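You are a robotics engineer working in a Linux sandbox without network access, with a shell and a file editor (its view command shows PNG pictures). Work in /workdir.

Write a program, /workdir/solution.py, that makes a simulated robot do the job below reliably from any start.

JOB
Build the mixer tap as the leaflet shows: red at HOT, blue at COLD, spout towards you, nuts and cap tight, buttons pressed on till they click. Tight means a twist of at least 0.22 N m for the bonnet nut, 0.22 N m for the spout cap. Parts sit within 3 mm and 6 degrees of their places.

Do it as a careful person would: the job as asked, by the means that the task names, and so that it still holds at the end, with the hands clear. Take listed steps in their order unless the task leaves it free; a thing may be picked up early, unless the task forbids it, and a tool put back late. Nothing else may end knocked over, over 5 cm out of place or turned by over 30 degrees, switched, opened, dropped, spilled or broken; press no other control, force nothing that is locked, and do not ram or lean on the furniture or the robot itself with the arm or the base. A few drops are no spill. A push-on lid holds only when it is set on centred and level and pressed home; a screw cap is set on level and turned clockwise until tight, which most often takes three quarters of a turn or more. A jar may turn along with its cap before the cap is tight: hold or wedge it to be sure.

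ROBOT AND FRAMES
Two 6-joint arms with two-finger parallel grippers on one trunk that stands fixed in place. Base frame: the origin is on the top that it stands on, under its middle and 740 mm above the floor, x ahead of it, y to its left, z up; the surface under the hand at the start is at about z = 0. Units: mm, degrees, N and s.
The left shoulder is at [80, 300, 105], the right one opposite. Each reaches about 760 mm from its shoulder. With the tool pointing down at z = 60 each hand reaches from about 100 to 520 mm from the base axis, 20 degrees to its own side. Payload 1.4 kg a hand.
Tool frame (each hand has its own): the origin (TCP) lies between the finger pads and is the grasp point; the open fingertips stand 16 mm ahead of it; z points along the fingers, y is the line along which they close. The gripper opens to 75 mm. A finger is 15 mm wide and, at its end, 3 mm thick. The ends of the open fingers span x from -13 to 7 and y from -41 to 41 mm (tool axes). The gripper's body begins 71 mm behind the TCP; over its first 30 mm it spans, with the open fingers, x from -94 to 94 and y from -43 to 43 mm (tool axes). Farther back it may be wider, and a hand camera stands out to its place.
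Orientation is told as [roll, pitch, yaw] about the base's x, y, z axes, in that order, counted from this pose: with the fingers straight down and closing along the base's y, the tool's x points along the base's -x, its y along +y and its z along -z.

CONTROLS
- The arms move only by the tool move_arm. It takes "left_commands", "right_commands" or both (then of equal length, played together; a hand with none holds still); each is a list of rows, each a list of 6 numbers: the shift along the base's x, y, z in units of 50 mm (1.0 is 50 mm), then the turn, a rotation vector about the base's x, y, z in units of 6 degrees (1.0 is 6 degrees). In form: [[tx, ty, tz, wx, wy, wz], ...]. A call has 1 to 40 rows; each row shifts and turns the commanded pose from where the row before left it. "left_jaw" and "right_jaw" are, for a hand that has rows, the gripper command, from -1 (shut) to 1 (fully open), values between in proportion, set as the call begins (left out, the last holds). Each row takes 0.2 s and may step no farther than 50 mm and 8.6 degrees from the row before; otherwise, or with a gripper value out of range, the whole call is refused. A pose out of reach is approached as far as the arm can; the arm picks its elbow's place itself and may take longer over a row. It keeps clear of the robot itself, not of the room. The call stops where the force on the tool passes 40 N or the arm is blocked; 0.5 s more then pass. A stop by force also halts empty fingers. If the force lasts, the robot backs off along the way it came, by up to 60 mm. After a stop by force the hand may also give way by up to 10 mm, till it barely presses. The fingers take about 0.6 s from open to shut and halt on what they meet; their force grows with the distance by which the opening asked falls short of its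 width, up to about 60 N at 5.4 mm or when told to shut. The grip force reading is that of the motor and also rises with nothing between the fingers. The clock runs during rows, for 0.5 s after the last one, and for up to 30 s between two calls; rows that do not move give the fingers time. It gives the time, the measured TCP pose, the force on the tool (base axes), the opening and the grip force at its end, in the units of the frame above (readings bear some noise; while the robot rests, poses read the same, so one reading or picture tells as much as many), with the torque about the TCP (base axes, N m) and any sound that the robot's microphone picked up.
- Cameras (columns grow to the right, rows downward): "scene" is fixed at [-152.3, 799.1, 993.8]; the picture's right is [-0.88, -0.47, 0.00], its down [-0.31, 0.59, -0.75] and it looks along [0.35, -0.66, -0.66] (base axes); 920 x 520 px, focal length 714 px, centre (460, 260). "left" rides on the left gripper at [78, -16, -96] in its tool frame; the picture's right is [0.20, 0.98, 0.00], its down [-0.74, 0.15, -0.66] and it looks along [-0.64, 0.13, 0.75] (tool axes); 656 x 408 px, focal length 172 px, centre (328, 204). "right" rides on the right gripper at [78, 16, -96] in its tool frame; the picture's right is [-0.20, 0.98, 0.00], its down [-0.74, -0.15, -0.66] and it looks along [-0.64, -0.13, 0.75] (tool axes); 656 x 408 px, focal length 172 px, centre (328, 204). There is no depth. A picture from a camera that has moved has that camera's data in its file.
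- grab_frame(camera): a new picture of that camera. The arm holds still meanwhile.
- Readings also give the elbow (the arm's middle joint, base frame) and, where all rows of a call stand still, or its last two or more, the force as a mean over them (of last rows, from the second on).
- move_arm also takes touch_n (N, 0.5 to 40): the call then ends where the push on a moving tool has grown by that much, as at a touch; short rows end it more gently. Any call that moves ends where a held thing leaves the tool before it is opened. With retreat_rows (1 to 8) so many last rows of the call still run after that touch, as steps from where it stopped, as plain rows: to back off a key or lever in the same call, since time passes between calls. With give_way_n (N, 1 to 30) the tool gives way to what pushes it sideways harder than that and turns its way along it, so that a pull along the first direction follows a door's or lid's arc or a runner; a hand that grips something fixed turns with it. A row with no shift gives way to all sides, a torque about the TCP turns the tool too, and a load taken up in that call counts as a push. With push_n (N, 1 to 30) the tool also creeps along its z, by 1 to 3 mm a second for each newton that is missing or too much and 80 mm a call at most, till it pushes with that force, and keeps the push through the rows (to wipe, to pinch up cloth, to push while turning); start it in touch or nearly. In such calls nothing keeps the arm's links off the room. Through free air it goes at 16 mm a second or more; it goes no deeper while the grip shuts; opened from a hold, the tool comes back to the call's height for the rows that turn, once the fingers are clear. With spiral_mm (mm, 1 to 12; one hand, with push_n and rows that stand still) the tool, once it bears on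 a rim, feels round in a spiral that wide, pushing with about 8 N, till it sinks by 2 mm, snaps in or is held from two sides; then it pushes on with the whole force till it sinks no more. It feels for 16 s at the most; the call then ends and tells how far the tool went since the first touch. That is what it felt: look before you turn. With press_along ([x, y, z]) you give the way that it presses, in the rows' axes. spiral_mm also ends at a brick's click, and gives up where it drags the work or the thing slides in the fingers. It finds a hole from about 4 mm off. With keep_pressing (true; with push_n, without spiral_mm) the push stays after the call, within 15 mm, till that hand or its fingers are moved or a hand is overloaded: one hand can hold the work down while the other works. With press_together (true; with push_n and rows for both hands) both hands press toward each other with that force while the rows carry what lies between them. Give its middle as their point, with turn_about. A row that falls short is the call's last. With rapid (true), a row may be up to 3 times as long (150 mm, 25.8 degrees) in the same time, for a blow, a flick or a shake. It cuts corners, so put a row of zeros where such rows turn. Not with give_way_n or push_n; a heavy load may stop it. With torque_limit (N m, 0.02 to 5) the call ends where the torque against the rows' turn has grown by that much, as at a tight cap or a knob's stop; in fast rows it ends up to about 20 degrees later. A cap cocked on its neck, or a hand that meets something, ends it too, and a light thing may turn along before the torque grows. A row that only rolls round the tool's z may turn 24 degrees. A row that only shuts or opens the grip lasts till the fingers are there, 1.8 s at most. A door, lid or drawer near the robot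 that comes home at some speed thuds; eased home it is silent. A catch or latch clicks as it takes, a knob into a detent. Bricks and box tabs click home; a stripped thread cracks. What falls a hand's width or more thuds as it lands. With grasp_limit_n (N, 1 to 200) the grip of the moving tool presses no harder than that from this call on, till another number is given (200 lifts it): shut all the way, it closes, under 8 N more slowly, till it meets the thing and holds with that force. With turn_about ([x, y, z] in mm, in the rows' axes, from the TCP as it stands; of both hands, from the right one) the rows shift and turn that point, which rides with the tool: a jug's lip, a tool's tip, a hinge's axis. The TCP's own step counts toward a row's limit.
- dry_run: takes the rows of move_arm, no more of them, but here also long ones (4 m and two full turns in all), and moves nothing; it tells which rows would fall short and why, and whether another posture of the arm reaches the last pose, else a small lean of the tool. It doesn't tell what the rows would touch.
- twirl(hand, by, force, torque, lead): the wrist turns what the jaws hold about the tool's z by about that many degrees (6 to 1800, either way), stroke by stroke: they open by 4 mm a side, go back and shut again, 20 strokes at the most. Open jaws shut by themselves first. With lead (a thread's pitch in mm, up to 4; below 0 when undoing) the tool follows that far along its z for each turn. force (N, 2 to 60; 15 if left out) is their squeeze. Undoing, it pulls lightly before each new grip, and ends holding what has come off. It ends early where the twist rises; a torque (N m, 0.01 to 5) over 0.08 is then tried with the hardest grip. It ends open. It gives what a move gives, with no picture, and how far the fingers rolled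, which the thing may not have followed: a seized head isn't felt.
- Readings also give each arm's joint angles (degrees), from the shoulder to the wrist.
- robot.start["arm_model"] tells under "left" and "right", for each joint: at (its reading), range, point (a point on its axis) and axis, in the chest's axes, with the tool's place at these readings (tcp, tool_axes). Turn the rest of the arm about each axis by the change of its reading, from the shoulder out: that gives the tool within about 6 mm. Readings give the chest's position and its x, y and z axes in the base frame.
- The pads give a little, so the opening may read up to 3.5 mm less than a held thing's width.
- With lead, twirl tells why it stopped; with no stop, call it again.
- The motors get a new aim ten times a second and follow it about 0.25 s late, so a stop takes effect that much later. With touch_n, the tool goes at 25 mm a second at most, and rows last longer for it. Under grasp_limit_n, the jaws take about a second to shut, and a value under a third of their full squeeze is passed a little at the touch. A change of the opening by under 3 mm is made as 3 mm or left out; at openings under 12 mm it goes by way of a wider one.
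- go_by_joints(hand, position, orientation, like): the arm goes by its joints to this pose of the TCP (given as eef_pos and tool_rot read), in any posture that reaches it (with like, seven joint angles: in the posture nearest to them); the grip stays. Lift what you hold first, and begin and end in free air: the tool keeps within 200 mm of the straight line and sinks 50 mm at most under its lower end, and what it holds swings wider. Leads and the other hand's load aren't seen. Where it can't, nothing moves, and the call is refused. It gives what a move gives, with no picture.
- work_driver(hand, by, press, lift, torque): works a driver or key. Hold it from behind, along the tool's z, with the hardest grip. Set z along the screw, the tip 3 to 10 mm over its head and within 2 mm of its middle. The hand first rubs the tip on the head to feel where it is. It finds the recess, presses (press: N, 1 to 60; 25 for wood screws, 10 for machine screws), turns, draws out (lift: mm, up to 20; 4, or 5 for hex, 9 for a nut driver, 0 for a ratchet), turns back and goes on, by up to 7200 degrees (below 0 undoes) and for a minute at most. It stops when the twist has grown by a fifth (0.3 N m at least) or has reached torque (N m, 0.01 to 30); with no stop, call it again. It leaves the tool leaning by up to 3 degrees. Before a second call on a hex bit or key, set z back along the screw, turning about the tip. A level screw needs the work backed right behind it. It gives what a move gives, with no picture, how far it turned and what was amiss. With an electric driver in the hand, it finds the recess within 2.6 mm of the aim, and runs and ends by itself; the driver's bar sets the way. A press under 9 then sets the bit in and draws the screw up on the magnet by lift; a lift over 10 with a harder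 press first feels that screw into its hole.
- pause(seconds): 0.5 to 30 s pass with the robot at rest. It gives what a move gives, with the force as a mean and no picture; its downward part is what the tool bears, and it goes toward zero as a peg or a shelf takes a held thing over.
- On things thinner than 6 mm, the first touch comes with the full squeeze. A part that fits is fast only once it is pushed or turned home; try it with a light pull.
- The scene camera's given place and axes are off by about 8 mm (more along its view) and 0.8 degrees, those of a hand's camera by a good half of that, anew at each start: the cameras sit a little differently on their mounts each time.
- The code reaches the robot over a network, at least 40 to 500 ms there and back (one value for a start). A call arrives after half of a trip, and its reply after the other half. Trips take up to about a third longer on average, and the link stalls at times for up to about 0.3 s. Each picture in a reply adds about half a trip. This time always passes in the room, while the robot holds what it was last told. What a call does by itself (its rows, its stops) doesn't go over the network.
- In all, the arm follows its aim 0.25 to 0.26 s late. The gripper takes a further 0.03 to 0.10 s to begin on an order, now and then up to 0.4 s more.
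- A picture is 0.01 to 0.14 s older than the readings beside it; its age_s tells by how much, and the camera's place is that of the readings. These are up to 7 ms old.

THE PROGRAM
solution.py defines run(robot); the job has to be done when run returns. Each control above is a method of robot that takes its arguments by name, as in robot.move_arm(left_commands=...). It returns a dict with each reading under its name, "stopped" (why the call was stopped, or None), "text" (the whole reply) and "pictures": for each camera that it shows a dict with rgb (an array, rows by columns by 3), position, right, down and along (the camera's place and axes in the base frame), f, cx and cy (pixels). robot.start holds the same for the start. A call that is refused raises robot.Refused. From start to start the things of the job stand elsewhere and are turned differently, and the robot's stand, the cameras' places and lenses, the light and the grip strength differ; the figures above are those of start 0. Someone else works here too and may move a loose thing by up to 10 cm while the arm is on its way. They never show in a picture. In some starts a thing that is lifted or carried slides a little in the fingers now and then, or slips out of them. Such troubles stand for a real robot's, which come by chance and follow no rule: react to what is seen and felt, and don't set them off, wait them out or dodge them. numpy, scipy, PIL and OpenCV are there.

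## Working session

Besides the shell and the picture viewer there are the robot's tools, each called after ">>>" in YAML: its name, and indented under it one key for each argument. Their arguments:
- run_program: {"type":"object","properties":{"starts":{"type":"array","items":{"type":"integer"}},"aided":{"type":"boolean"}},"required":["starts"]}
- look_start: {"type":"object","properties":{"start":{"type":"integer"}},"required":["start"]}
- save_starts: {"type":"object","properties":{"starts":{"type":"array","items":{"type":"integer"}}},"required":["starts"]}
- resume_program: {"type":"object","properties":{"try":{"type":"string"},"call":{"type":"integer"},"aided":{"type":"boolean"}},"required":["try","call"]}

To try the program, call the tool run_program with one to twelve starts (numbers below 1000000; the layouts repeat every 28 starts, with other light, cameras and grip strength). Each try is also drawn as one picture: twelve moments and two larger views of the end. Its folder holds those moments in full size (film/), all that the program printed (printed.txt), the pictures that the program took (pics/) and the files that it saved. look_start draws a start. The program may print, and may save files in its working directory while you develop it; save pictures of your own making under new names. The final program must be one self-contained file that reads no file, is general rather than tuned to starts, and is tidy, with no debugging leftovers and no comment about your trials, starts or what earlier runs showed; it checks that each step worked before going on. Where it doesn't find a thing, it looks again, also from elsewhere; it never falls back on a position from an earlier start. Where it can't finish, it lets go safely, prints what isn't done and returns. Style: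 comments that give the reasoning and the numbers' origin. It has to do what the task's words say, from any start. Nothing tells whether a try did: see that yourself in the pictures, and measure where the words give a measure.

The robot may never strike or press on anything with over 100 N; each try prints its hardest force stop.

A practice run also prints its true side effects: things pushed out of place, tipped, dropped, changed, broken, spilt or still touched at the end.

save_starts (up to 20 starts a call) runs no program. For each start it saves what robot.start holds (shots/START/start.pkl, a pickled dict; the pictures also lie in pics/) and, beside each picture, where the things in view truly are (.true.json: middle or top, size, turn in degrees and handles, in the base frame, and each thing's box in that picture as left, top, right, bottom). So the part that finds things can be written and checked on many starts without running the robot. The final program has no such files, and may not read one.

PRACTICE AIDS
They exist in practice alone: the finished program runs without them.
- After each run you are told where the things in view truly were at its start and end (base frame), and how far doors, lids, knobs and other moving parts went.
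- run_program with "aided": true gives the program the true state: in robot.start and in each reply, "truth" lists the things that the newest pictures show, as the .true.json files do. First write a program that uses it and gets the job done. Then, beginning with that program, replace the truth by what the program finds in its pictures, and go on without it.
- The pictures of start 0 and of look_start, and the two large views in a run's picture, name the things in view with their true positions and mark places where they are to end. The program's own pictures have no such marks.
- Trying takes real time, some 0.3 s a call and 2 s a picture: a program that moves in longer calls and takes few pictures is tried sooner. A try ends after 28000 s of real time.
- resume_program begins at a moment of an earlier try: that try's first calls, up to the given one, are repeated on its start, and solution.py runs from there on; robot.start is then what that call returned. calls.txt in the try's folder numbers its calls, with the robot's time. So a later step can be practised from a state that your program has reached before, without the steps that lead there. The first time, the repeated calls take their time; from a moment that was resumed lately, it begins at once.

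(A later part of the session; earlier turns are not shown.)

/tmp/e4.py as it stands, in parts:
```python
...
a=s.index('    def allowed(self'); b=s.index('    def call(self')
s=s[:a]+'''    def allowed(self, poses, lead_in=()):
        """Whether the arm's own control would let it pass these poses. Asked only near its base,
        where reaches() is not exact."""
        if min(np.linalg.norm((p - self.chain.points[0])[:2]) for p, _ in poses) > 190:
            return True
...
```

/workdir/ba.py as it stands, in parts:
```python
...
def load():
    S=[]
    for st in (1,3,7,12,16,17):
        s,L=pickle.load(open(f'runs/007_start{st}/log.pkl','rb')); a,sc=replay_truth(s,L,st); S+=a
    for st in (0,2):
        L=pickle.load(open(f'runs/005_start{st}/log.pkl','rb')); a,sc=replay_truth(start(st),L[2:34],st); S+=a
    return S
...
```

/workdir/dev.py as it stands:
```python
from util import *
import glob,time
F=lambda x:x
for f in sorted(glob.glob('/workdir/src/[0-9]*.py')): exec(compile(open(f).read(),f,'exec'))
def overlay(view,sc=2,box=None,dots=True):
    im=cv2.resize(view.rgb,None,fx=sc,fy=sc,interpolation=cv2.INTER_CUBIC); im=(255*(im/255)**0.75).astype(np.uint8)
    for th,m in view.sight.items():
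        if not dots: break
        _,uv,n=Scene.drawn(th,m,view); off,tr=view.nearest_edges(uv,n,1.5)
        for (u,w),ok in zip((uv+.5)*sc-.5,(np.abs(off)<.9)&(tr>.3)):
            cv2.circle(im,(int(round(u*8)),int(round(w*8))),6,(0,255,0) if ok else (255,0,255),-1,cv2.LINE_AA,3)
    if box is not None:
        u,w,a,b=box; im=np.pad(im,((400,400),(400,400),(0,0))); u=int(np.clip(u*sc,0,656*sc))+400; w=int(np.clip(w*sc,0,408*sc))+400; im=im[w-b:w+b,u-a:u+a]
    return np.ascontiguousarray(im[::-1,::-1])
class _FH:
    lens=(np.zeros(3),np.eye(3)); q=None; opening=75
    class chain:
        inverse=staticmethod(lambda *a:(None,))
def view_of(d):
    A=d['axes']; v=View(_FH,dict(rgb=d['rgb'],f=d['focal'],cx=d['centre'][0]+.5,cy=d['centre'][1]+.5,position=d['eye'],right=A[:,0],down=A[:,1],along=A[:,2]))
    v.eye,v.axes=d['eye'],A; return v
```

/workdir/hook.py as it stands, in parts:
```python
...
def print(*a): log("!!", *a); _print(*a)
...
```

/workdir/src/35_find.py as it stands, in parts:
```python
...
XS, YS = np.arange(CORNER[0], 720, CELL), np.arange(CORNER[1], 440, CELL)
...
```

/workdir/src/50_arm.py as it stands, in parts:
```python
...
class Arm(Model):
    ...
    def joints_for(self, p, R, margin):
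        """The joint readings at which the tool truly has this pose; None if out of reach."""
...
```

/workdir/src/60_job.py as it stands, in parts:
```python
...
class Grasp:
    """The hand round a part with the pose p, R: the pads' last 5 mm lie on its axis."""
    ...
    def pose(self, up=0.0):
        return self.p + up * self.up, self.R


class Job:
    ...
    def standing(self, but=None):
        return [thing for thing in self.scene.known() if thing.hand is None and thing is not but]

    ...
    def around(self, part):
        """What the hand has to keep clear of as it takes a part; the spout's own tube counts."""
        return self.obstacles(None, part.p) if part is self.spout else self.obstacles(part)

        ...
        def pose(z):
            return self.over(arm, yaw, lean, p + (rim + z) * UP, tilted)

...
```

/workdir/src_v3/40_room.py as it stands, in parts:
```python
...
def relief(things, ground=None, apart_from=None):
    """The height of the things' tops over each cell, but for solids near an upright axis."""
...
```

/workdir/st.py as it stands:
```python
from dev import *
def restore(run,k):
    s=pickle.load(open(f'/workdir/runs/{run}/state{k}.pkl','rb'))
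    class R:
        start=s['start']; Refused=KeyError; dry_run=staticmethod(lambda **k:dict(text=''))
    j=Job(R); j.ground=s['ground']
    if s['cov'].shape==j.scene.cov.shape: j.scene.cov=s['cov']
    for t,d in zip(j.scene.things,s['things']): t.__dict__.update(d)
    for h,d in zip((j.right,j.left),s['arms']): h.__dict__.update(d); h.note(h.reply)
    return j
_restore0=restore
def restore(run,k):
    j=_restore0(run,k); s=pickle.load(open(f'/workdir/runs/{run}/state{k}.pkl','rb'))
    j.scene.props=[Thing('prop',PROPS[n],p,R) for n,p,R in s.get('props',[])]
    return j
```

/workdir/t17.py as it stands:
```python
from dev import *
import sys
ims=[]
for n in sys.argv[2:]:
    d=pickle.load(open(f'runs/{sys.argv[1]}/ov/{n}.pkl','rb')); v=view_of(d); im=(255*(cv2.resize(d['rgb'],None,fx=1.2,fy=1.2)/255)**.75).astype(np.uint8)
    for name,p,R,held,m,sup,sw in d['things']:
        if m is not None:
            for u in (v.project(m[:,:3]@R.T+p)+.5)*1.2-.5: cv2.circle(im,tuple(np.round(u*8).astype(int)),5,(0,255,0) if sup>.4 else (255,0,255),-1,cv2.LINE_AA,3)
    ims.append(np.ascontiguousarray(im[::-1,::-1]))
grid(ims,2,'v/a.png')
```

View /workdir/v/a.png

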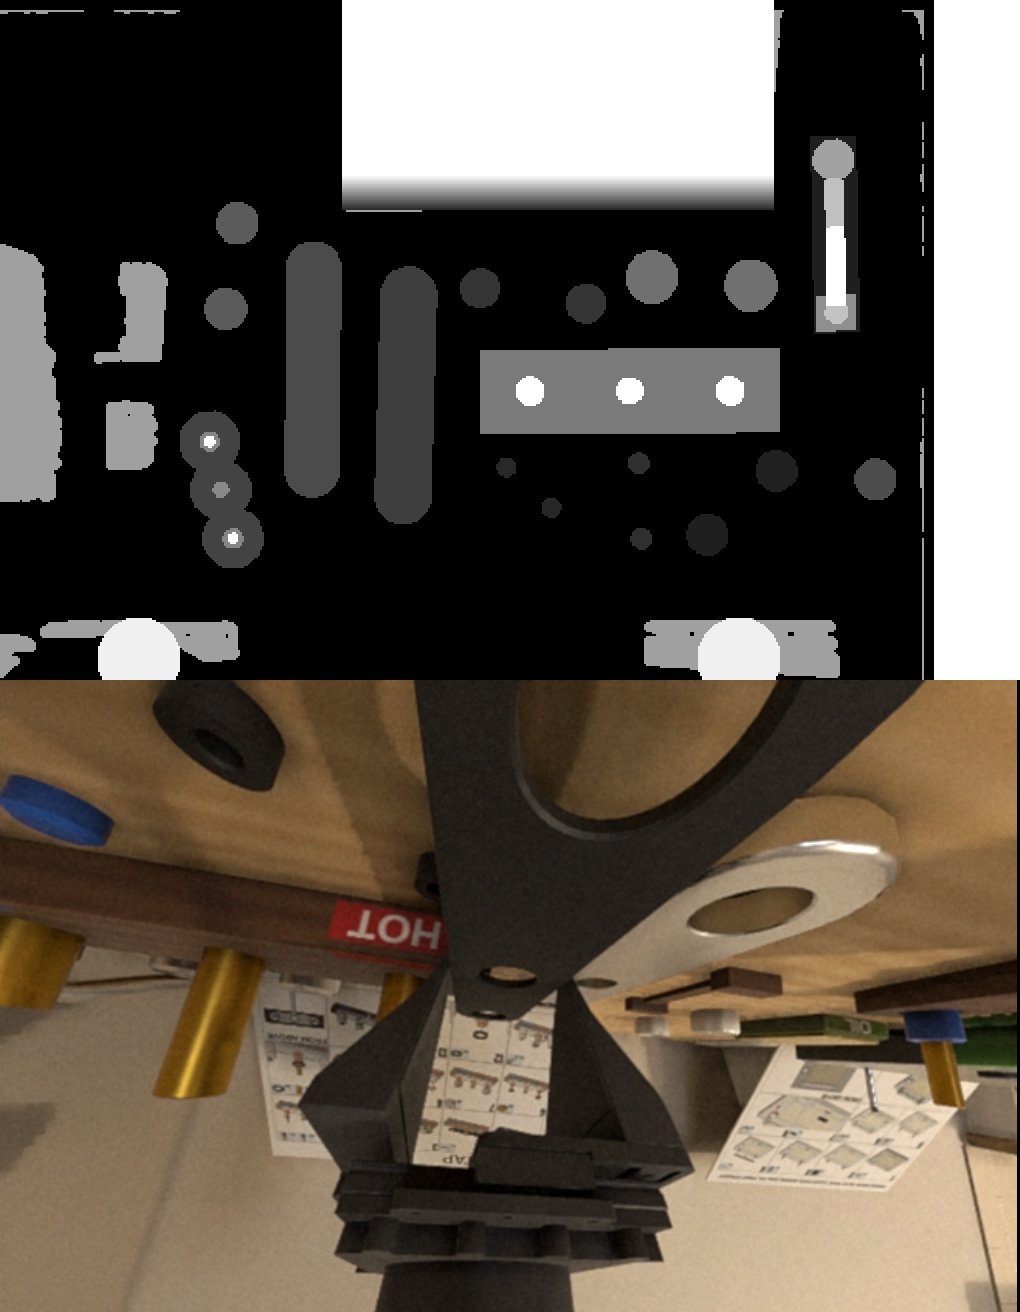

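View /workdir/runs/018_start56/film/03_63s.png

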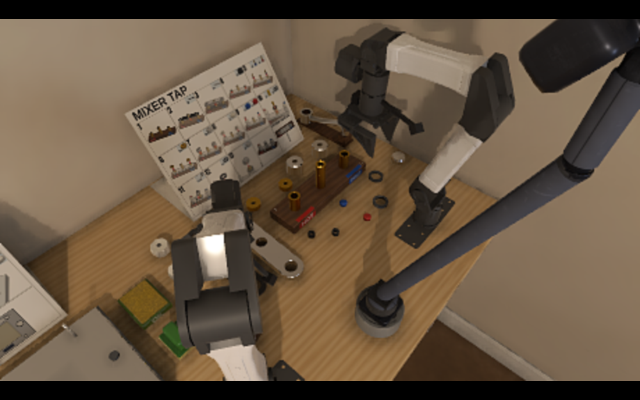

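```bash
cd /workdir; export OMP_NUM_THREADS=1; grep -n -E "knob" runs/018_start62/log.txt | head -24 | cut -c1-260; python3 - <<'E'
import cv2,numpy as np,pickle
from st import *
j=restore('018_start62',10)
print([(t.name,t.p.round()) for t in j.standing()])
h=relief(j.standing(),j.ground)
g=np.clip(h*4,0,255).astype(np.uint8)[::-1,::-1]
g=cv2.resize(g,None,fx=2,fy=2,interpolation=cv2.INTER_NEAREST)
im=cv2.imread('runs/018_start62/film/11_'+[f for f in __import__('os').listdir('runs/018_start62/film') if f.startswith('11_')][0][3:])
im=cv2.resize(im,None,fx=1.55,fy=1.55)
out=np.zeros((g.shape[0]+im.shape[0],max(g.shape[1],im.shape[1]),3),np.uint8)
out[:g.shape[0],:g.shape[1]]=g[...,None]; out[g.shape[0]:,:im.shape[1]]=im
cv2.imwrite('v/a.png',out)
E
```

```text
38:  CAND ['tap knob'] 0 15 [(0.91, 0.68, [378.0, 220.0]), (0.43, 0.36, [604.0, 106.0]), (0.26, 0.42, [147.0, -320.0])]
39:  CAND ['tap knob'] 0 15 [(0.43, 0.36, [604.0, 106.0]), (0.26, 0.42, [147.0, -320.0]), (0.27, 0.15, [511.0, 38.0])]
52:  CAND ['tap knob'] 0 15 [(0.48, 0.44, [600.0, 108.0]), (0.27, 0.16, [510.0, 40.0]), (0.24, 0.16, [578.0, 111.0])]
557:== tap knob 100.0 step 10 call 506 real 980s
558:  PLAN right tap knob [599.4 108.1   0.3] None
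559:  PLAN left tap knob [599.4 108.1   0.3] None
560:  PLAN right tap knob [599.4 108.1   0.3] None
561:!! Trouble: neither hand can take the tap knob.
562:  PLAN right tap knob [599.4 108.1   0.3] None
563:  PLAN left tap knob [599.4 108.1   0.3] None
564:  PLAN right tap knob [599.4 108.1   0.3] None
565:!! Trouble: neither hand can take the tap knob.
566:  PLAN right tap knob [599.4 108.1   0.3] None
567:  PLAN left tap knob [599.4 108.1   0.3] None
568:  PLAN right tap knob [599.4 108.1   0.3] None
569:!! Trouble: neither hand can take the tap knob.
570:  PLAN right tap knob [599.4 108.1   0.3] None
571:  PLAN left tap knob [599.4 108.1   0.3] None
572:  PLAN right tap knob [599.4 108.1   0.3] None
573:!! Trouble: neither hand can take the tap knob.
574:  PLAN right tap knob [599.4 108.1   0.3] None
575:  PLAN left tap knob [599.4 108.1   0.3] None
576:  PLAN right tap knob [599.4 108.1   0.3] None
577:!! Trouble: neither hand can take the tap knob.
[('body', array([ 321., -192.,    0.])), ('base plate', array([ 321., -192.,   30.])), ('deck cover', array([ 320., -192.,   35.])), ('valve seat', array([321., -92.,  38.])), ('valve seat', array([ 320., -292.,   38.])), ('hot cartridge', array([322., -92.,  47.])), ('cold cartridge', array([ 319., -292.,   47.])), ('bonnet nut', array([322., -92.,  66.])), ('bonnet nut', array([ 320., -292.,   66.])), ('bell cover', array([321., -92.,  51.])), ('bell cover', array([ 320., -292.,   51.])), ('tap knob', array([377., 220.,   1.])), ('tap knob', array([599., 108.,   0.])), ('hot button', array([ 232., -111.,   -0.])), ('cold button', array([ 224., -224.,   -0.])), ('diverter', array([178., 204.,   6.])), ('bearing ring', array([ 224., -348.,    0.])), ('spout', array([ 455., -401.,    8.])), ('bearing ring', array([ 158.,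 -227.,   -0.])), ('spout cap', array([ 147., -319.,   -1.]))]
```

View /workdir/v/a.png

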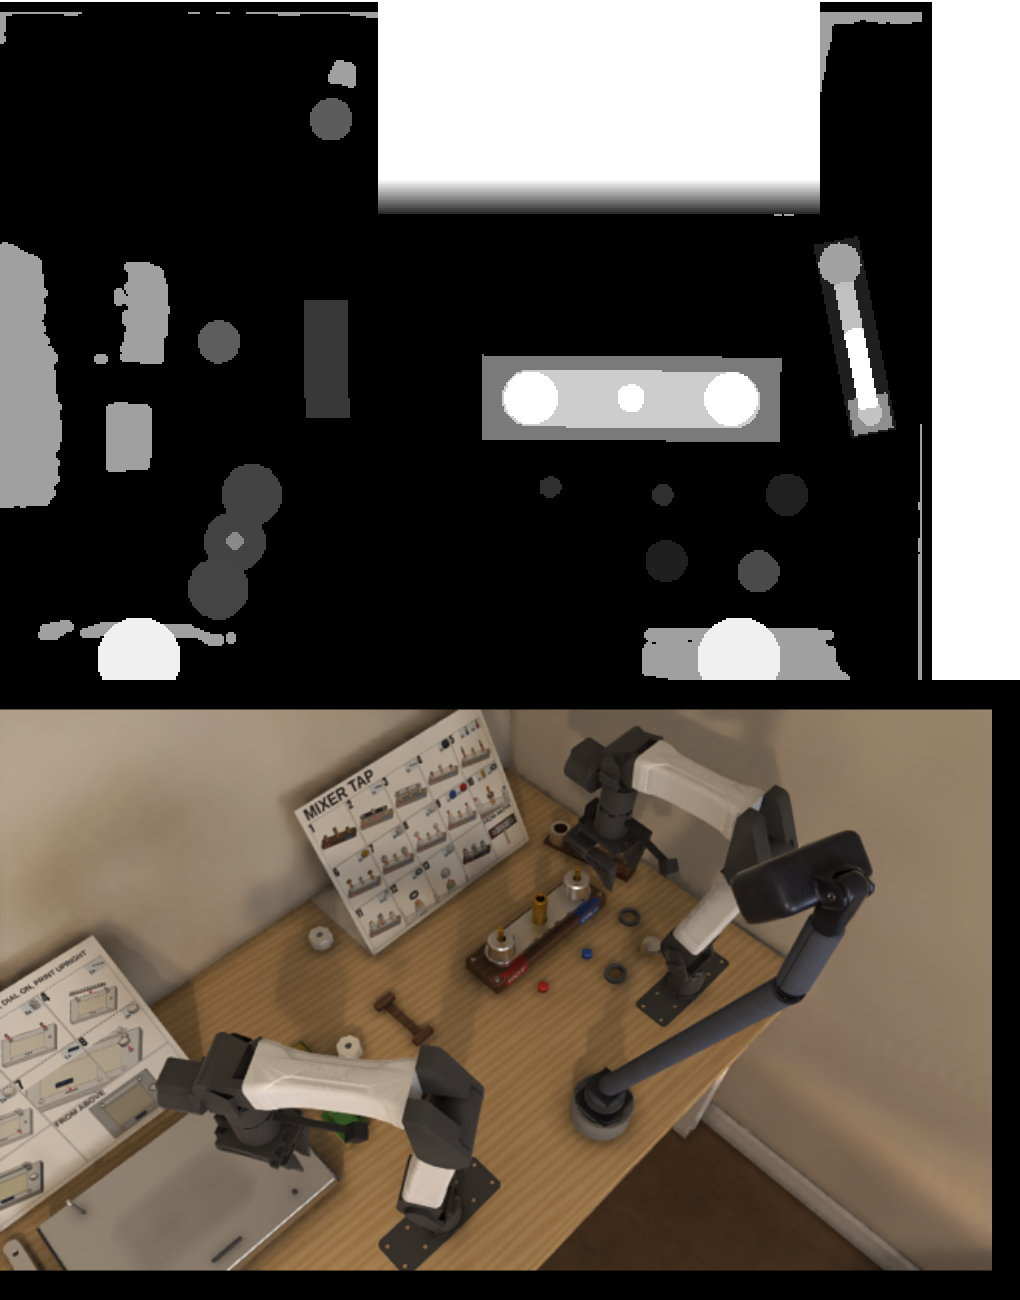

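```bash
cd /workdir; export OMP_NUM_THREADS=1; ls shots | tr '\n' ' '; python3 - <<'E'
import json,glob
for s in range(28):
    f=glob.glob(f'shots/{s}/pics/*scene*.true.json')
    if f:
        d=json.load(open(f[0])); d=d if isinstance(d,list) else d.get('things',d)
        print(s,[(t['name'][:6],[round(x) for x in (t.get('middle') or t.get('top'))[:2]]) for t in d if 'knob' in t['name'] or 'plate' in t['name'] or 'deck' in t['name']])
from st import *
np.set_printoptions(suppress=True,precision=1,linewidth=220)
j=restore('018_start62',10)
part=j.parts[11]; arm=j.left; ob=j.around(part)
for lean in range(20,75,5):
    out=[]
    for yaw in (-20,-10,0,10):
        g=Grasp(arm,part,part.p,part.R,yaw,lean,ob)
        qs=[arm.joints_for(*g.pose(u),0) for u in (0,g.hover)]
        out.append((g.fits,g.room,round(g.lift,1),[None if q is None else (round(q[2]),round(q[3])) for q in qs]))
    print(lean,out)
print(arm.chain.limits)
E
```

```text
0 1 10 11 12 13 14 15 16 17 18 19 2 20 21 22 23 24 25 26 27 3 4 5 6 7 8 9 Traceback (most recent call last):
  File "<stdin>", line 6, in <module>
TypeError: 'NoneType' object is not subscriptable
```

```bash
cd /workdir; export OMP_NUM_THREADS=1; python3 - <<'E'
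import json,glob
for s in range(28):
    f=glob.glob(f'shots/{s}/pics/*scene*.true.json')
    d=json.load(open(f[0])); d=d if isinstance(d,list) else d.get('things',d)
    if s==0: print(d[0])
    print(s,[(t['name'][:6],[round(x) for x in [v for k,v in t.items() if k.startswith(('mid','top','pos'))][0][:2]]) for t in d if 'knob' in t['name'] or 'plate' in t['name'] or 'deck' in t['name']])
from st import *
np.set_printoptions(suppress=True,precision=1,linewidth=220)
j=restore('018_start62',10)
part=j.parts[11]; arm=j.left; ob=j.around(part)
for lean in range(20,75,5):
    out=[]
    for yaw in (-20,-10,0,10):
        g=Grasp(arm,part,part.p,part.R,yaw,lean,ob)
        qs=[arm.joints_for(*g.pose(u),0) for u in (0,g.hover)]
        out.append((bool(g.fits),g.room,round(float(g.lift),1),[None if q is None else (round(q[2]),round(q[3])) for q in qs]))
    print(lean,out)
print(arm.chain.limits)
E
```

```text
{'name': 'base plate', 'centre': [346.0, 127.0, 17.0], 'size': [256.0, 55.0, 5.0], 'yaw': 0.0, 'tilt': 0, 'foot_top_z': [14.0, 19.0], 'box': [331, 335, 402, 386]}Traceback (most recent call last):
  File "<stdin>", line 6, in <module>
IndexError: list index out of range
```

```bash
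cd /workdir; export OMP_NUM_THREADS=1; python3 - <<'E'
import json,glob
for s in range(28):
    seen={}
    for f in glob.glob(f'shots/{s}/pics/*.true.json'):
        d=json.load(open(f)); d=d if isinstance(d,list) else d.get('things',d)
        for t in d:
            if 'centre' in t and any(k in t['name'] for k in ('knob','plate','deck')): seen[t['name'][:12]]=[round(x) for x in t['centre'][:2]]+[round(t['yaw'])]*('knob' not in t['name'])
    print(s,sorted(seen.items()))
from st import *
np.set_printoptions(suppress=True,precision=1,linewidth=220)
j=restore('018_start62',10)
part=j.parts[11]; arm=j.left; ob=j.around(part)
for lean in range(20,75,5):
    out=[]
    for yaw in (-20,-10,0):
        g=Grasp(arm,part,part.p,part.R,yaw,lean,ob)
        qs=[arm.joints_for(*g.pose(u),0) for u in (0,g.hover)]
        out.append((bool(g.fits),g.room,round(float(g.lift),1),[None if q is None else (round(q[2]),round(q[3])) for q in qs]))
    print(lean,out)
print(arm.chain.limits.tolist())
E
```

```text
0 [('base plate', [346, 127, 0]), ('deck cover', [319, 34, -2]), ('tap knob', [492, 201])]
1 [('base plate', [318, 114, 0]), ('deck cover', [315, 19, 8]), ('tap knob', [525, 136])]
2 [('base plate', [328, 101, 0]), ('deck cover', [275, 8, 4]), ('tap knob', [523, 192])]
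3 [('base plate', [339, 107, 0]), ('deck cover', [282, 23, 5]), ('tap knob', [595, 165])]
4 [('base plate', [328, 118, 4]), ('deck cover', [311, 33, 1]), ('tap knob', [575, 160])]
5 [('base plate', [312, 97, 3]), ('deck cover', [306, 13, 2]), ('tap knob', [471, 185])]
6 [('base plate', [360, 115, 1]), ('deck cover', [276, 27, 1]), ('tap knob', [598, 112])]
7 [('base plate', [343, 113, 0]), ('deck cover', [349, 25, 2]), ('tap knob', [484, 189])]
8 [('base plate', [325, 117, -1]), ('deck cover', [305, 19, -7]), ('tap knob', [462, 211])]
9 [('base plate', [307, 112, 6]), ('deck cover', [361, 12, 1]), ('tap knob', [509, 162])]
10 [('base plate', [347, 117, 1]), ('deck cover', [263, 27, -1]), ('tap knob', [548, 161])]
11 [('base plate', [343, 113, 0]), ('deck cover', [296, 31, -1]), ('tap knob', [590, 175])]
12 [('base plate', [343, 113, 0]), ('deck cover', [338, 23, 3]), ('tap knob', [549, 163])]
13 [('base plate', [343, 113, 0]), ('deck cover', [322, 16, -6]), ('tap knob', [508, 223])]
14 [('base plate', [335, 116, 0]), ('deck cover', [326, 15, 3]), ('tap knob', [527, 120])]
15 [('base plate', [318, 124, 2]), ('deck cover', [333, 17, 7]), ('tap knob', [529, 151])]
16 [('base plate', [309, 109, 1]), ('deck cover', [268, 19, 0]), ('tap knob', [543, 157])]
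17 [('base plate', [343, 113, 0]), ('deck cover', [306, 36, 1]), ('tap knob', [533, 173])]
18 [('base plate', [343, 113, 0]), ('deck cover', [324, 23, 7]), ('tap knob', [504, 220])]
19 [('base plate', [340, 116, -1]), ('deck cover', [319, 20, 2]), ('tap knob', [391, 228])]
20 [('base plate', [329, 115, -1]), ('deck cover', [309, 32, 0]), ('tap knob', [516, 161])]
21 [('base plate', [330, 126, 2]), ('deck cover', [344, 26, 7]), ('tap knob', [535, 198])]
22 [('base plate', [321, 113, 1]), ('deck cover', [245, 26, -5]), ('tap knob', [544, 165])]
23 [('base plate', [343, 113, 0]), ('deck cover', [351, 28, -6]), ('tap knob', [516, 219])]
24 [('base plate', [337, 113, 1]), ('deck cover', [336, 35, 2]), ('tap knob', [518, 161])]
25 [('base plate', [333, 118, -1]), ('deck cover', [293, 17, 8]), ('tap knob', [374, 227])]
26 [('base plate', [343, 113, 0]), ('deck cover', [332, 25, 1]), ('tap knob', [602, 132])]
27 [('base plate', [324, 125, 3]), ('deck cover', [292, 21, 7]), ('tap knob', [510, 233])]
20 [(False, -1, 137.6, [None, None]), (False, -1, 147.0, [None, None]), (False, -1, 159.5, [None, None])]
25 [(False, -1, 122.5, [None, None]), (False, -1, 127.3, [None, None]), (False, -1, 141.1, [None, None])]
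30 [(False, -1, 107.5, [(41, 53), (36, 58)]), (False, -1, 114.5, [(40, 54), (34, 59)]), (False, -1, 120.3, [(36, 57), (29, 63)])]
35 [(False, -1, 86.7, [(57, 40), (54, 43)]), (False, -1, 102.3, [(56, 41), (53, 44)]), (False, -1, 103.5, [(53, 44), (50, 47)])]
40 [(False, -1, 75.1, [(69, 28), (66, 31)]), (False, -1, 78.6, [(68, 29), (65, 32)]), (False, -1, 88.1, [(65, 32), (62, 36)])]
45 [(False, -1, 51.9, [(78, 18), (76, 21)]), (False, -1, 66.2, [(77, 19), (75, 22)]), (False, -1, 73.9, [(75, 22), (72, 25)])]
50 [(False, -1, 32.3, [(86, 7), (85, 10)]), (False, -1, 54.1, [(86, 8), (84, 11)]), (False, -1, 66.6, [(83, 12), (81, 15)])]
55 [(False, -1, 16.9, [(93, -3), (92, 0)]), (False, -1, 32.2, [(93, -2), (91, 1)]), (False, -1, 53.9, [(90, 2), (88, 5)])]
60 [(False, -1, 28.1, [(100, -13), (99, -10)]), (False, -1, 28.1, [(99, -12), (98, -9)]), (False, -1, 41.9, [(96, -8), (95, -6)])]
65 [(False, -1, 39.0, [(105, -23), (104, -21)]), (False, -1, 39.0, [(104, -22), (103, -19)]), (False, -1, 39.0, [(101, -18), (100, -16)])]
70 [(False, -1, 49.6, [(109, -33), (109, -31)]), (False, -1, 49.6, [(108, -32), (108, -30)]), (False, -1, 49.6, [(105, -29), (105, -26)])]
[[-148.0, 173.0], [-88.0, 118.0], [2.0, 175.0], [-88.0, 88.0], [2.0, 178.0], [-118.0, 118.0]]
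```

```bash
cd /workdir; export OMP_NUM_THREADS=1; python3 - <<'E'
from st import *
np.set_printoptions(suppress=True,precision=1,linewidth=220)
j=restore('018_start62',10)
part=j.parts[11]; arm=j.left; ob=j.around(part)
print('edge',YS[(j.ground[(XS>600)&(XS<610)].max(0)>100)&(YS>-400)].max())
print('   ',*[f'{y:8d}' for y in range(-50,60,10)])
for lean in range(30,60,5):
    out=[]
    for yaw in range(-50,60,10):
        g=Grasp(arm,part,part.p,part.R,yaw,lean,ob)
        qs=[arm.joints_for(*g.pose(u),0) for u in (0,g.hover)]
        out.append(f"{g.lift:4.0f}/{'---' if any(q is None for q in qs) else '%3d'%min(q[2] for q in qs)}")
    print(lean,*out)
E
ls runs/018_start62/ov | head -30 | tr '\n' ' '; python3 t17.py 018_start62 11 12
```

```text
edge 60.0
         -50      -40      -30      -20      -10        0       10       20       30       40       50
30   67/---   85/ 27   98/ 34  108/ 35  115/ 34  120/ 28  104/---   96/---  112/---  124/---  132/---
35   47/ 42   62/ 49   86/ 52   87/ 54  102/ 53  103/ 49   97/ 43   95/ 30  109/---  124/---  136/---
40   22/ 56   38/ 62   63/ 65   75/ 66   79/ 65   88/ 62   85/ 56   95/ 47  113/ 30  126/---  136/---
45    0/ 66   13/ 72   39/ 75   52/ 76   66/ 75   74/ 72   76/ 67   95/ 58  113/ 44  128/---  141/---
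50    6/ 75    6/ 80    6/ 83   32/ 84   54/ 83   67/ 80   74/ 75   95/ 67  115/ 54  128/ 30  141/---
55   17/ 82   17/ 87   17/ 91   17/ 92   32/ 91   54/ 88   72/ 82  103/ 74  115/ 62  133/ 41  144/---
1.pkl 10.pkl 100.pkl 101.pkl 102.pkl 103.pkl 104.pkl 105.pkl 106.pkl 107.pkl 108.pkl 109.pkl 11.pkl 110.pkl 111.pkl 112.pkl 113.pkl 114.pkl 115.pkl 116.pkl 117.pkl 118.pkl 119.pkl 12.pkl 120.pkl 121.pkl 122.pkl 123.pkl 124.pkl 125.pkl 
```

```bash
cd /workdir; for r in runs/01[0-8]_start*; do [ -f $r/log.txt ] && grep -n -B2 -A9 "slipped out" $r/log.txt | grep -E "slipped out|SEEK|FALLEN|^[0-9]+-  [0-9]+ #.*left the tool" | cut -c1-230 | sed "s|^|${r#runs/} |; s/  */ /g"; done | grep -v "018_start57" | head -70
```

```text
014_start30 64- 70 #43 r insert/travel 19 tcp [ 2.3 61.6 135.2] F [0.2 0.1 0.4] w 27.5 g 0.1 foot [ 2.7 62.2 119.1] stopped in row 13 (right hand): the held thing left the tool
014_start30 65:!! Trouble: the base plate slipped out of the fingers.
014_start37 423- 776 #375 r insert/travel 20 tcp [ 48. -107.9 143.2] F [ 1.1 -1. 0.5] w 20.7 g 0.0 foot [ 47.7 -108. 119.9] stopped in row 12 (right hand): the held thing left the tool
014_start37 424:!! Trouble: the bell cover slipped out of the fingers.
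014_start37 476- 846 #421 l set_down/travel 20 tcp [ 73.3 284.9 69.2] F [ 1.9 -1.2 0.3] w 8.2 g 0.1 foot [ 72.6 284.6 46. ] stopped in row 8 (left hand): the held thing left the tool
014_start37 477:!! Trouble: the tap knob slipped out of the fingers.
017_start45 138- 192 #111 r travel/travel 19 tcp [-54.5 36.6 89.5] F [ 1.3 0.1 -0.6] w 0.0 g 16.4 foot [-54.2 36.5 69.8] stopped in row 7 (right hand): the held thing left the tool
017_start45 139:!! Trouble: the valve seat slipped out of the fingers.
017_start45 146- SEEK 1 valve seat [ 267.6 -153.5 69.8] [44, 45, 46]
017_start49 571- 1076 #513 l travel/travel 18 tcp [ 39.5 347.8 66. ] F [ 1.8 -0.9 -0.5] w 10.0 g 0.2 foot [ 38.5 348.4 44.3] stopped in row 6 (left hand): the held thing left the tool
017_start49 572:!! Trouble: the tap knob slipped out of the fingers.
017_start49 577- SEEK 3 tap knob [354.9 158.1 44.3] [170, 171]
017_start49 759- 1360 #681 l travel/travel 16 tcp [-75.7 190.2 59.6] F [-0.6 1.4 0.2] w 0.0 g 40.1 foot [-75.8 190.5 27.6] stopped in row 14 (left hand): the held thing left the tool
017_start49 760:!! Trouble: the diverter slipped out of the fingers.
017_start49 768- SEEK 4 diverter [238.7 1.6 27.6] [223, 224, 225]
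017_start52 276- 506 #234 r travel/travel 13 tcp [ 46.8 92.4 140.1] F [-0.8 -0.6 -1.5] w 0.0 g 40.8 foot [ 47.5 92.6 121.4] stopped in row 7 (right hand): the held thing left the tool
017_start52 277:!! Trouble: the bonnet nut slipped out of the fingers.
017_start52 284- SEEK 2 bonnet nut [362.8 -95.3 121.4] [87, 88, 89]
017_start67 853- 1578 #778 r place/take 4 tcp [-190.6 -195.6 37.8] F [ 0.9 0.3 11.3] w 10.0 g 3.2 foot [-191.7 -195.8 19.7] stopped in row 4 (right hand): the held thing left the tool
017_start67 854:!! Trouble: the spout cap slipped out of the fingers.
018_start55 1024- 1705 #948 r place/take 4 tcp [-2. 99.5 99.9] F [-1. -0.2 -0.7] w 18.7 g 0.1 foot [-0.6 99.5 80.9] stopped in row 4 (right hand): the held thing left the tool
018_start55 1025:!! Trouble: the bonnet nut slipped out of the fingers.
```

```bash
cd /workdir; for r in runs/018_start*; do echo "$r: $(grep -E 'DROP|FALLEN|Giving' $r/log.txt | cut -c1-110 | sed 's/  */ /g' | tr '\n' '|')"; done; for r in runs/01[3-8]_start*; do [ -f $r/state0.pkl ] && echo -n "$(( ${r##*start} % 28 )):${r#runs/} "; done
```

```text
runs/018_start46:  DROP deck cover [326. -24.3 82.4]| DROP hot cartridge [224.9 63. 43.7]| FALLEN 3 0.73 [216.6 73.8 9.3] axis [-0.67, 0.75, -0.02] hd 5 1s| DROP tap knob [265.9 47.6 45.3]| DROP tap knob [249.6 -27.6 55.7]| DROP bearing ring [ 155.2 -175.2 44.5]|
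runs/018_start50:  DROP hot cartridge [217.5 79.3 45.3]| FALLEN 3 0.59 [203.5 98.2 10.8] axis [-0.6, 0.8, -0.03] hd -1 1s| DROP cold cartridge [249.8 81.6 44.8]| FALLEN 3 0.75 [255.7 54.6 9.9] axis [0.81, 0.59, -0.01] hd -1 1s| DROP tap knob [241.1 -0.5 44.4]| DROP cold button [ 290.9 -257.7 118.2]| DROP spout [ 456.3 -362.8 56.9]| FALLEN 3 0.25 [ 538.2 -268.9 67.6] axis [0.3, 0.27, 0.92] hd -85 5s| FALLEN 18 0.27 [569.7 68.4 77.2] axis [-0.11, -0.29, 0.95] hd 88 14s|!! Giving up: the spout is nowhere to be seen.|
runs/018_start51:  DROP valve seat [ 285.5 -228.8 95.1]| FALLEN 3 0.72 [ 285.3 -228. 29.7] axis [-0.06, 0.02, 1.0] hd -1 2s| DROP hot cartridge [234.8 13.2 44.9]| DROP bell cover [ 362.8 -290.1 119.5]| DROP tap knob [427.5 93.6 44.9]| DROP bearing ring [ 176.3 -256.4 49.3]| DROP spout [ 407.1 -308.4 122.1]| FALLEN 3 0.26 [ 329.6 -283.4 77.3] axis [-0.1, -0.03, 0.99] hd 87 5s| FALLEN 18 0.29 [579.6 -27.4 77.9] axis [-0.2, -0.0, 0.98] hd -61 16s|!! Giving up: the spout is nowhere to be seen.|
runs/018_start53:  DROP base plate [327.4 -96.1 121.1]| FALLEN 3 0.67 [392.6 -93.1 23. ] axis [0.19, 0.03, 0.98] hd 125 9s| DROP valve seat [ 265. -202.2 98.2]| FALLEN 3 0.49 [ 169.6 -158.7 9.7] axis [0.18, 0.96, -0.21] hd -4 3s|!! Giving up: the valve seat could not be mounted.|
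runs/018_start54:  FALLEN 3 0.44 [ 442.4 -228.5 24.3] axis [-0.42, 0.36, 0.84] hd 3 1s| FALLEN 18 0.43 [ 443. -332.1 18.5] axis [-0.23, 0.51, 0.83] hd 3 3s| DROP base plate [334.1 -48.2 86.5]| FALLEN 3 0.72 [325.2 -14.1 24. ] axis [-0.04, 0.29, 0.96] hd 97 4s|!! Giving up: the base plate could not be mounted.|
runs/018_start55:  DROP valve seat [ 128.7 -143.2 44.9]| FALLEN 3 0.83 [ 245. -100.6 0. ] axis [-0.05, -0.0, 1.0] hd 0 2s| FALLEN 3 0.58 [ 123.4 -153.9 9.8] axis [-0.49, -0.87, 0.03] hd -7 2s| DROP hot cartridge [279.6 -42.4 62.4]| FALLEN 3 0.72 [239.3 -22.2 9.1] axis [-0.89, 0.45, -0.0] hd -5 1s| DROP bonnet nut [ 411.5 -132.3 43.7]| DROP bonnet nut [ 329.3 -279.4 122.4]| FALLEN 3 0.63 [ 434.3 -304.2 2.8] axis [-0.12, -0.01, 0.99] hd -4 1s| FALLEN 3 0.57 [ 434.5 -310.4 5.1] axis [0.1, 0.44, 0.89] hd -6 1s| FALLEN 3 0.7 [323.2 -90.7 67. ] axis [-0.06, -0.02, 1.0] hd -2 1s|!! Giving up: the bonnet nut could not be mounted.|
runs/018_start56:  DROP base plate [347.4 130. 38.7]|!! Giving up: the base plate could not be mounted.|
runs/018_start57:  DROP hot cartridge [260.8 -19.4 45.5]| DROP cold cartridge [263.3 -76.4 70.4]| FALLEN 3 0.69 [246.4 -78.6 10. ] axis [-1.0, -0.06, 0.0] hd -4 1s| DROP bonnet nut [ 372.5 -126.1 86.2]| FALLEN 3 0.78 [444.5 -76.9 0.7] axis [0.02, 0.0, 1.0] hd 4 1s| FALLEN 3 0.25 [320.7 -87.8 80.8] axis [-0.04, -0.17, 0.98] hd -5 1s| FALLEN 18 0.46 [321.7 -85.6 72.5] axis [-0.06, -0.23, 0.97] hd -2 4s| FALLEN 3 0.48 [ 394.3 -124.8 5.8] axis [0.0, -0.41, 0.91] hd 3 1s| FALLEN 3 0.33 [321.1 -88. 76.1] axis [0.1, -0.17, 0.98] hd 0 1s| FALLEN 18 0.57 [ 394.2 -107.3 3.4] axis [-0.01, -0.21, 0.98] hd 0 3s| FALLEN 3 0.62 [320.3 -87.9 66.8] axis [0.1, 0.04, 0.99] hd -1 1s| FALLEN 3 0.44 [323.3 -87.6 68.6] axis [-0.24, -0.08, 0.97] hd 1 1s| FALLEN 18 0.51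 [321.6 -87.3 68.2] axis [-0.11, -0.07, 0.99] hd 1 3s| FALLEN 3 0.35 [322.2 -87.2 70.6] axis [-0.1, -0.12, 0.99] hd 3 1s| FALLEN 18 0.64 [321.4 -87.2 66.9] axis [-0.05, -0.06, 1.0] hd 3 3s| FALLEN 3 0.37 [321.7 -87.1 71.3] axis [-0.14, -0.04, 0.99] hd 0 1s| FALLEN 18 0.58 [321.7 -87. 67.1] axis [-0.06, -0.09, 0.99] hd 3 3s|!! Giving up: the bonnet nut could not be mounted.|
runs/018_start62:  DROP bonnet nut [ 339.6 -259.5 121.7]| FALLEN 3 0.72 [ 339.6 -260.8 51.1] axis [-0.01, 0.02, 1.0] hd 0 1s| DROP bell cover [ 415.3 -225.9 43.6]|!! Giving up: the tap knob could not be mounted.|
runs/018_start65:  DROP base plate [319.9 -35.9 83.6]| FALLEN 3 0.76 [338.2 6.9 21.5] axis [0.01, 0.15, 0.99] hd 134 4s| DROP valve seat [298. -91.6 85.1]| FALLEN 3 0.79 [232.5 -72.9 -0. ] axis [-0.03, 0.03, 1.0] hd 0 2s| FALLEN 3 0.54 [ 294.9 -121.6 40. ] axis [-0.99, 0.07, 0.09] hd 17 2s| DROP hot cartridge [199.4 180.4 44.2]| FALLEN 2 0.7 [183.3 169.4 7.8] axis [-0.31, -0.95, 0.01] hd 5 1s| DROP cold cartridge [275.1 142.9 45.9]| FALLEN 2 0.59 [265.2 142.8 8.1] axis [-1.0, -0.04, 0.06] hd -5 1s| DROP bonnet nut [345.8 -95.8 121.2]| FALLEN 3 0.72 [410.6 -57.9 1.1] axis [0.04, -0.04, 1.0] hd 5 1s| FALLEN 3 0.35 [321. -87. 77.9] axis [0.19, -0.27, 0.94] hd 1 1s| FALLEN 18 0.35 [324.7 -87.8 76.6] axis [-0.19, -0.19, 0.96] hd 0 5s| FALLEN 3 0.46 [ 490.1 -115.3 0.1] axis [0.08, 0.15, 0.99] hd -1 1s| DROP bonnet nut [ 281.7 -153.6 118.3]| DROP tap knob [241.9 2.7 43.8]| DROP tap knob [ 321.2 -263.8 120.3]| FALLEN 3 0.26 [ 302. -215.6 59.2] axis [0.03, 0.08, 1.0] hd 0 1s| FALLEN 18 0.36 [ 532.3 -288.8 26.3] axis [-0.73, -0.17, 0.67] hd 6 3s|!! Giving up: the tap knob is nowhere to be seen.|
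runs/018_start70:  DROP cold cartridge [340.9 184.3 44.5]| FALLEN 2 0.61 [341. 184. 4.5] axis [0.01, -0.01, 1.0] hd 0 1s| DROP bonnet nut [430.2 -79.8 43.9]| DROP bell cover [ 418.1 -342.7 44.3]| DROP tap knob [454.1 85.4 41.1]| DROP tap knob [239.3 1. 45.9]| DROP hot button [239.2 -71.3 44.1]| DROP diverter [251. -26.5 45.7]| FALLEN 3 0.66 [252.6 -27. 6.7] axis [0.93, 0.33, 0.16] hd -3 1s| DROP spout [ 376.8 -277.8 119.2]| FALLEN 3 0.35 [ 320.6 -290.8 77.4] axis [0.07, -0.13, 0.99] hd 86 5s| FALLEN 18 0.26 [ 565.3 -135.5 83.2] axis [-0.37, 0.06, 0.92] hd 65 16s|!! Giving up: the spout is nowhere to be seen.|
2:014_start30 4:014_start32 5:014_start33 6:014_start34 8:014_start36 9:014_start37 10:014_start38 11:014_start39 13:014_start41 14:014_start42 15:014_start43 16:014_start44 17:017_start45 19:017_start47 20:017_start48 21:017_start49 24:017_start52 11:017_start67 18:018_start46 22:018_start50 23:018_start51 25:018_start53 26:018_start54 27:018_start55 0:018_start56 1:018_start57 6:018_start62 9:018_start65 14:018_start70 
```

```bash
cd /workdir; cat smoke.py dev.py build.py ed.py cr.py t17.py
```

```text
# runs solution.py against an ideal arm whose cameras draw the program's own belief; catches coding slips only
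import sys,os,pickle,runpy,numpy as np,cv2,copy
from scipy.spatial.transform import Rotation as Ro
run,k=sys.argv[1],int(sys.argv[2]) if len(sys.argv)>2 else -1
os.makedirs('/tmp/smoke',exist_ok=True); os.chdir('/tmp/smoke')
G=runpy.run_path('/workdir/solution.py'); G=G['Arm'].send.__globals__
class Fake:
    class Refused(Exception): pass
    def __init__(s,start,reply):
        s.start=start; s.r={a:copy.deepcopy(b) for a,b in reply.items() if a not in('pictures','arm_model')}; s.n=0; s.job=None
        s.ch={h:G['Chain'](start['arm_model'][h],np.array(start['chest position'])) for h in('left','right')}
    def pose(s,h): return np.array(s.r[h+'_eef_pos']),Ro.from_euler('xyz',s.r[h+'_tool_rot'],degrees=True).as_matrix()
    def move_arm(s,**a):
        s.r['text']='heard: snap' if 'push_n' in a else ''; s.r['stopped']=None
        for h in('left','right'):
            if h+'_commands' not in a: continue
            assert 1<=len(a[h+'_commands'])<=40
            p,R=s.pose(h); q=np.array(s.r[h+'_joint angles'])
            for row in a[h+'_commands']:
                row=np.array(row,float); assert np.linalg.norm(row[:3])<=1 and np.linalg.norm(row[3:])*6<=8.6
                p=p+row[:3]*50; R=G['turn'](row[3:]*6)@R; q[G['JOINTS']]=s.ch[h].inverse(p,R@G['TOOL_DOWN'],q[G['JOINTS']])[0]; s.r['t']+=.2
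            s.r[h+'_eef_pos']=list(p); s.r[h+'_tool_rot']=list(Ro.from_matrix(R).as_euler('xyz',degrees=True)); s.r[h+'_joint angles']=list(q)
            if h+'_jaw' in a:
                w=(a[h+'_jaw']+1)*37.5; s.r[h+'_finger_force']=0
                if w==0 and a.get('grasp_limit_n',0)>20: w=G['KINDS'][G['DEV']['part'].name].width-1.5; s.r[h+'_finger_force']=38
                s.r[h+'_gripper_width']=w
        return copy.deepcopy(s.r)
    def twirl(s,**a): return dict(s.r,text='the twist at the wrist rose to the torque asked for')
    def dry_run(s,**a): return dict(text='every row is in reach')
    def pause(s,**a): return s.r
    def grab_frame(s,camera):
        s.n+=1
        if k<0 and s.n<=15: rgb=pickle.load(open(f'/workdir/runs/{run}/ov/{s.n}.pkl','rb'))['rgb']
        arm=getattr(G['DEV']['job'],camera); p,R=arm.read; A=R@arm.lens[1]
        if k>=0 or s.n>15:
            rgb=np.full((408,656,3),(160,120,80),np.uint8); G['Scene'].support=lambda *a:.8; G['Scene'].swing=lambda *a:None
        return dict(text='',pictures={camera:dict(rgb=rgb,position=list(p+R@arm.lens[0]),right=A[:,0],down=A[:,1],along=A[:,2],f=172.,cx=328.,cy=204.)})
if k<0:
    st=pickle.load(open(f"/workdir/shots/{int(run.split('start')[1])%28}/start.pkl",'rb')); G['run'](Fake(st,st))
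else:
    S=pickle.load(open(f'/workdir/runs/{run}/state{k}.pkl','rb')); f=Fake(S['start'],S['arms'][0]['reply'])
    for a,b in S['arms'][1]['reply'].items():
        if a.startswith('left_'): f.r[a]=b
    j,k=G['_restore'](f,f'/workdir/runs/{run}/state{k}.pkl')
    G['_steps'](j,k,int(sys.argv[3]) if len(sys.argv)>3 else 19)
    if len(sys.argv)<=3: j.finish()
os.system("grep -E '^(==|!!|Trace|END|  File|[A-Za-z]*Error|  PLAN)' log.txt | cut -c1-170")
from util import *
import glob,time
F=lambda x:x
for f in sorted(glob.glob('/workdir/src/[0-9]*.py')): exec(compile(open(f).read(),f,'exec'))
def overlay(view,sc=2,box=None,dots=True):
    im=cv2.resize(view.rgb,None,fx=sc,fy=sc,interpolation=cv2.INTER_CUBIC); im=(255*(im/255)**0.75).astype(np.uint8)
    for th,m in view.sight.items():
        if not dots: break
        _,uv,n=Scene.drawn(th,m,view); off,tr=view.nearest_edges(uv,n,1.5)
        for (u,w),ok in zip((uv+.5)*sc-.5,(np.abs(off)<.9)&(tr>.3)):
            cv2.circle(im,(int(round(u*8)),int(round(w*8))),6,(0,255,0) if ok else (255,0,255),-1,cv2.LINE_AA,3)
    if box is not None:
        u,w,a,b=box; im=np.pad(im,((400,400),(400,400),(0,0))); u=int(np.clip(u*sc,0,656*sc))+400; w=int(np.clip(w*sc,0,408*sc))+400; im=im[w-b:w+b,u-a:u+a]
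    return np.ascontiguousarray(im[::-1,::-1])
class _FH:
    lens=(np.zeros(3),np.eye(3)); q=None; opening=75
    class chain:
        inverse=staticmethod(lambda *a:(None,))
def view_of(d):
    A=d['axes']; v=View(_FH,dict(rgb=d['rgb'],f=d['focal'],cx=d['centre'][0]+.5,cy=d['centre'][1]+.5,position=d['eye'],right=A[:,0],down=A[:,1],along=A[:,2]))
    v.eye,v.axes=d['eye'],A; return v
import glob,re,sys
s=''.join(open(f).read() for f in sorted(glob.glob('/workdir/src/[0-9]*.py')))
s=re.sub(r'\bF\(([-0-9.]+)\)',r'\1',s)
for f in sys.argv[1:]: s+=open(f).read()
compile(s,'solution.py','exec'); open('/workdir/solution.py','w').write(s)
def sub(f,a,b):
    f=f if '.' in f else __import__('glob').glob(f'/workdir/src/{f}*.py')[0]
    s=open(f).read(); assert s.count(a)==1,(f,a,s.count(a)); open(f,'w').write(s.replace(a,b))
# cr.py run name size half n1 n2 ... : crops round a thing from ov pickles
from util import *
import sys,pickle
def crop(run,n,name,size,half,dots=False,which=None):
    d=pickle.load(open(f'/workdir/runs/{run}/ov/{n}.pkl','rb'))
    def pr(P):
        l=(P-d['eye'])@d['axes']; return l[...,:2]/l[...,2:]*d['focal']+d['centre']
    if isinstance(name,str):
        c=[t for t in d['things'] if t[0]==name]; t=min(c,key=lambda t:np.linalg.norm(t[1]-d['tool'][0])); P=t[1]+t[2][:,2]*8
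    else: P=name
    c=pr(P); k=size/(2*half*d['focal']/np.linalg.norm(P-d['eye']))
    M=np.array([[-k,0,size/2+k*c[0]],[0,-k,size/2+k*c[1]]]); im=cv2.warpAffine(d['rgb'],M,(size,size),flags=cv2.INTER_CUBIC); im=(255*(im/255)**.7).astype(np.uint8)
    if dots:
        for t in d['things']:
            if t[4] is not None:
                for q in pr(t[4][:,:3]@t[2].T+t[1])@M[:,:2].T+M[:,2]: cv2.circle(im,tuple(np.round(q*8).astype(int)),9,(0,255,0),-1,cv2.LINE_AA,3)
    cv2.putText(im,str(n),(2,12),0,.45,(255,255,0)); return im
if __name__=='__main__':
    run,size=sys.argv[1],int(sys.argv[2]); ims=[]
    for a in sys.argv[3:]:
        name,half,ns=a.split(':')[:3]
        ims+=[crop(run,n,name,size,float(half),a.endswith(':d')) for n in ns.split(',')]
    grid(ims,1600//size,'/workdir/v/a.png')
from dev import *
import sys
ims=[]
for n in sys.argv[2:]:
    d=pickle.load(open(f'runs/{sys.argv[1]}/ov/{n}.pkl','rb')); v=view_of(d); im=(255*(cv2.resize(d['rgb'],None,fx=1.2,fy=1.2)/255)**.75).astype(np.uint8)
    for name,p,R,held,m,sup,sw in d['things']:
        if m is not None:
            for u in (v.project(m[:,:3]@R.T+p)+.5)*1.2-.5: cv2.circle(im,tuple(np.round(u*8).astype(int)),5,(0,255,0) if sup>.4 else (255,0,255),-1,cv2.LINE_AA,3)
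    ims.append(np.ascontiguousarray(im[::-1,::-1]))
grid(ims,2,'v/a.png')
```

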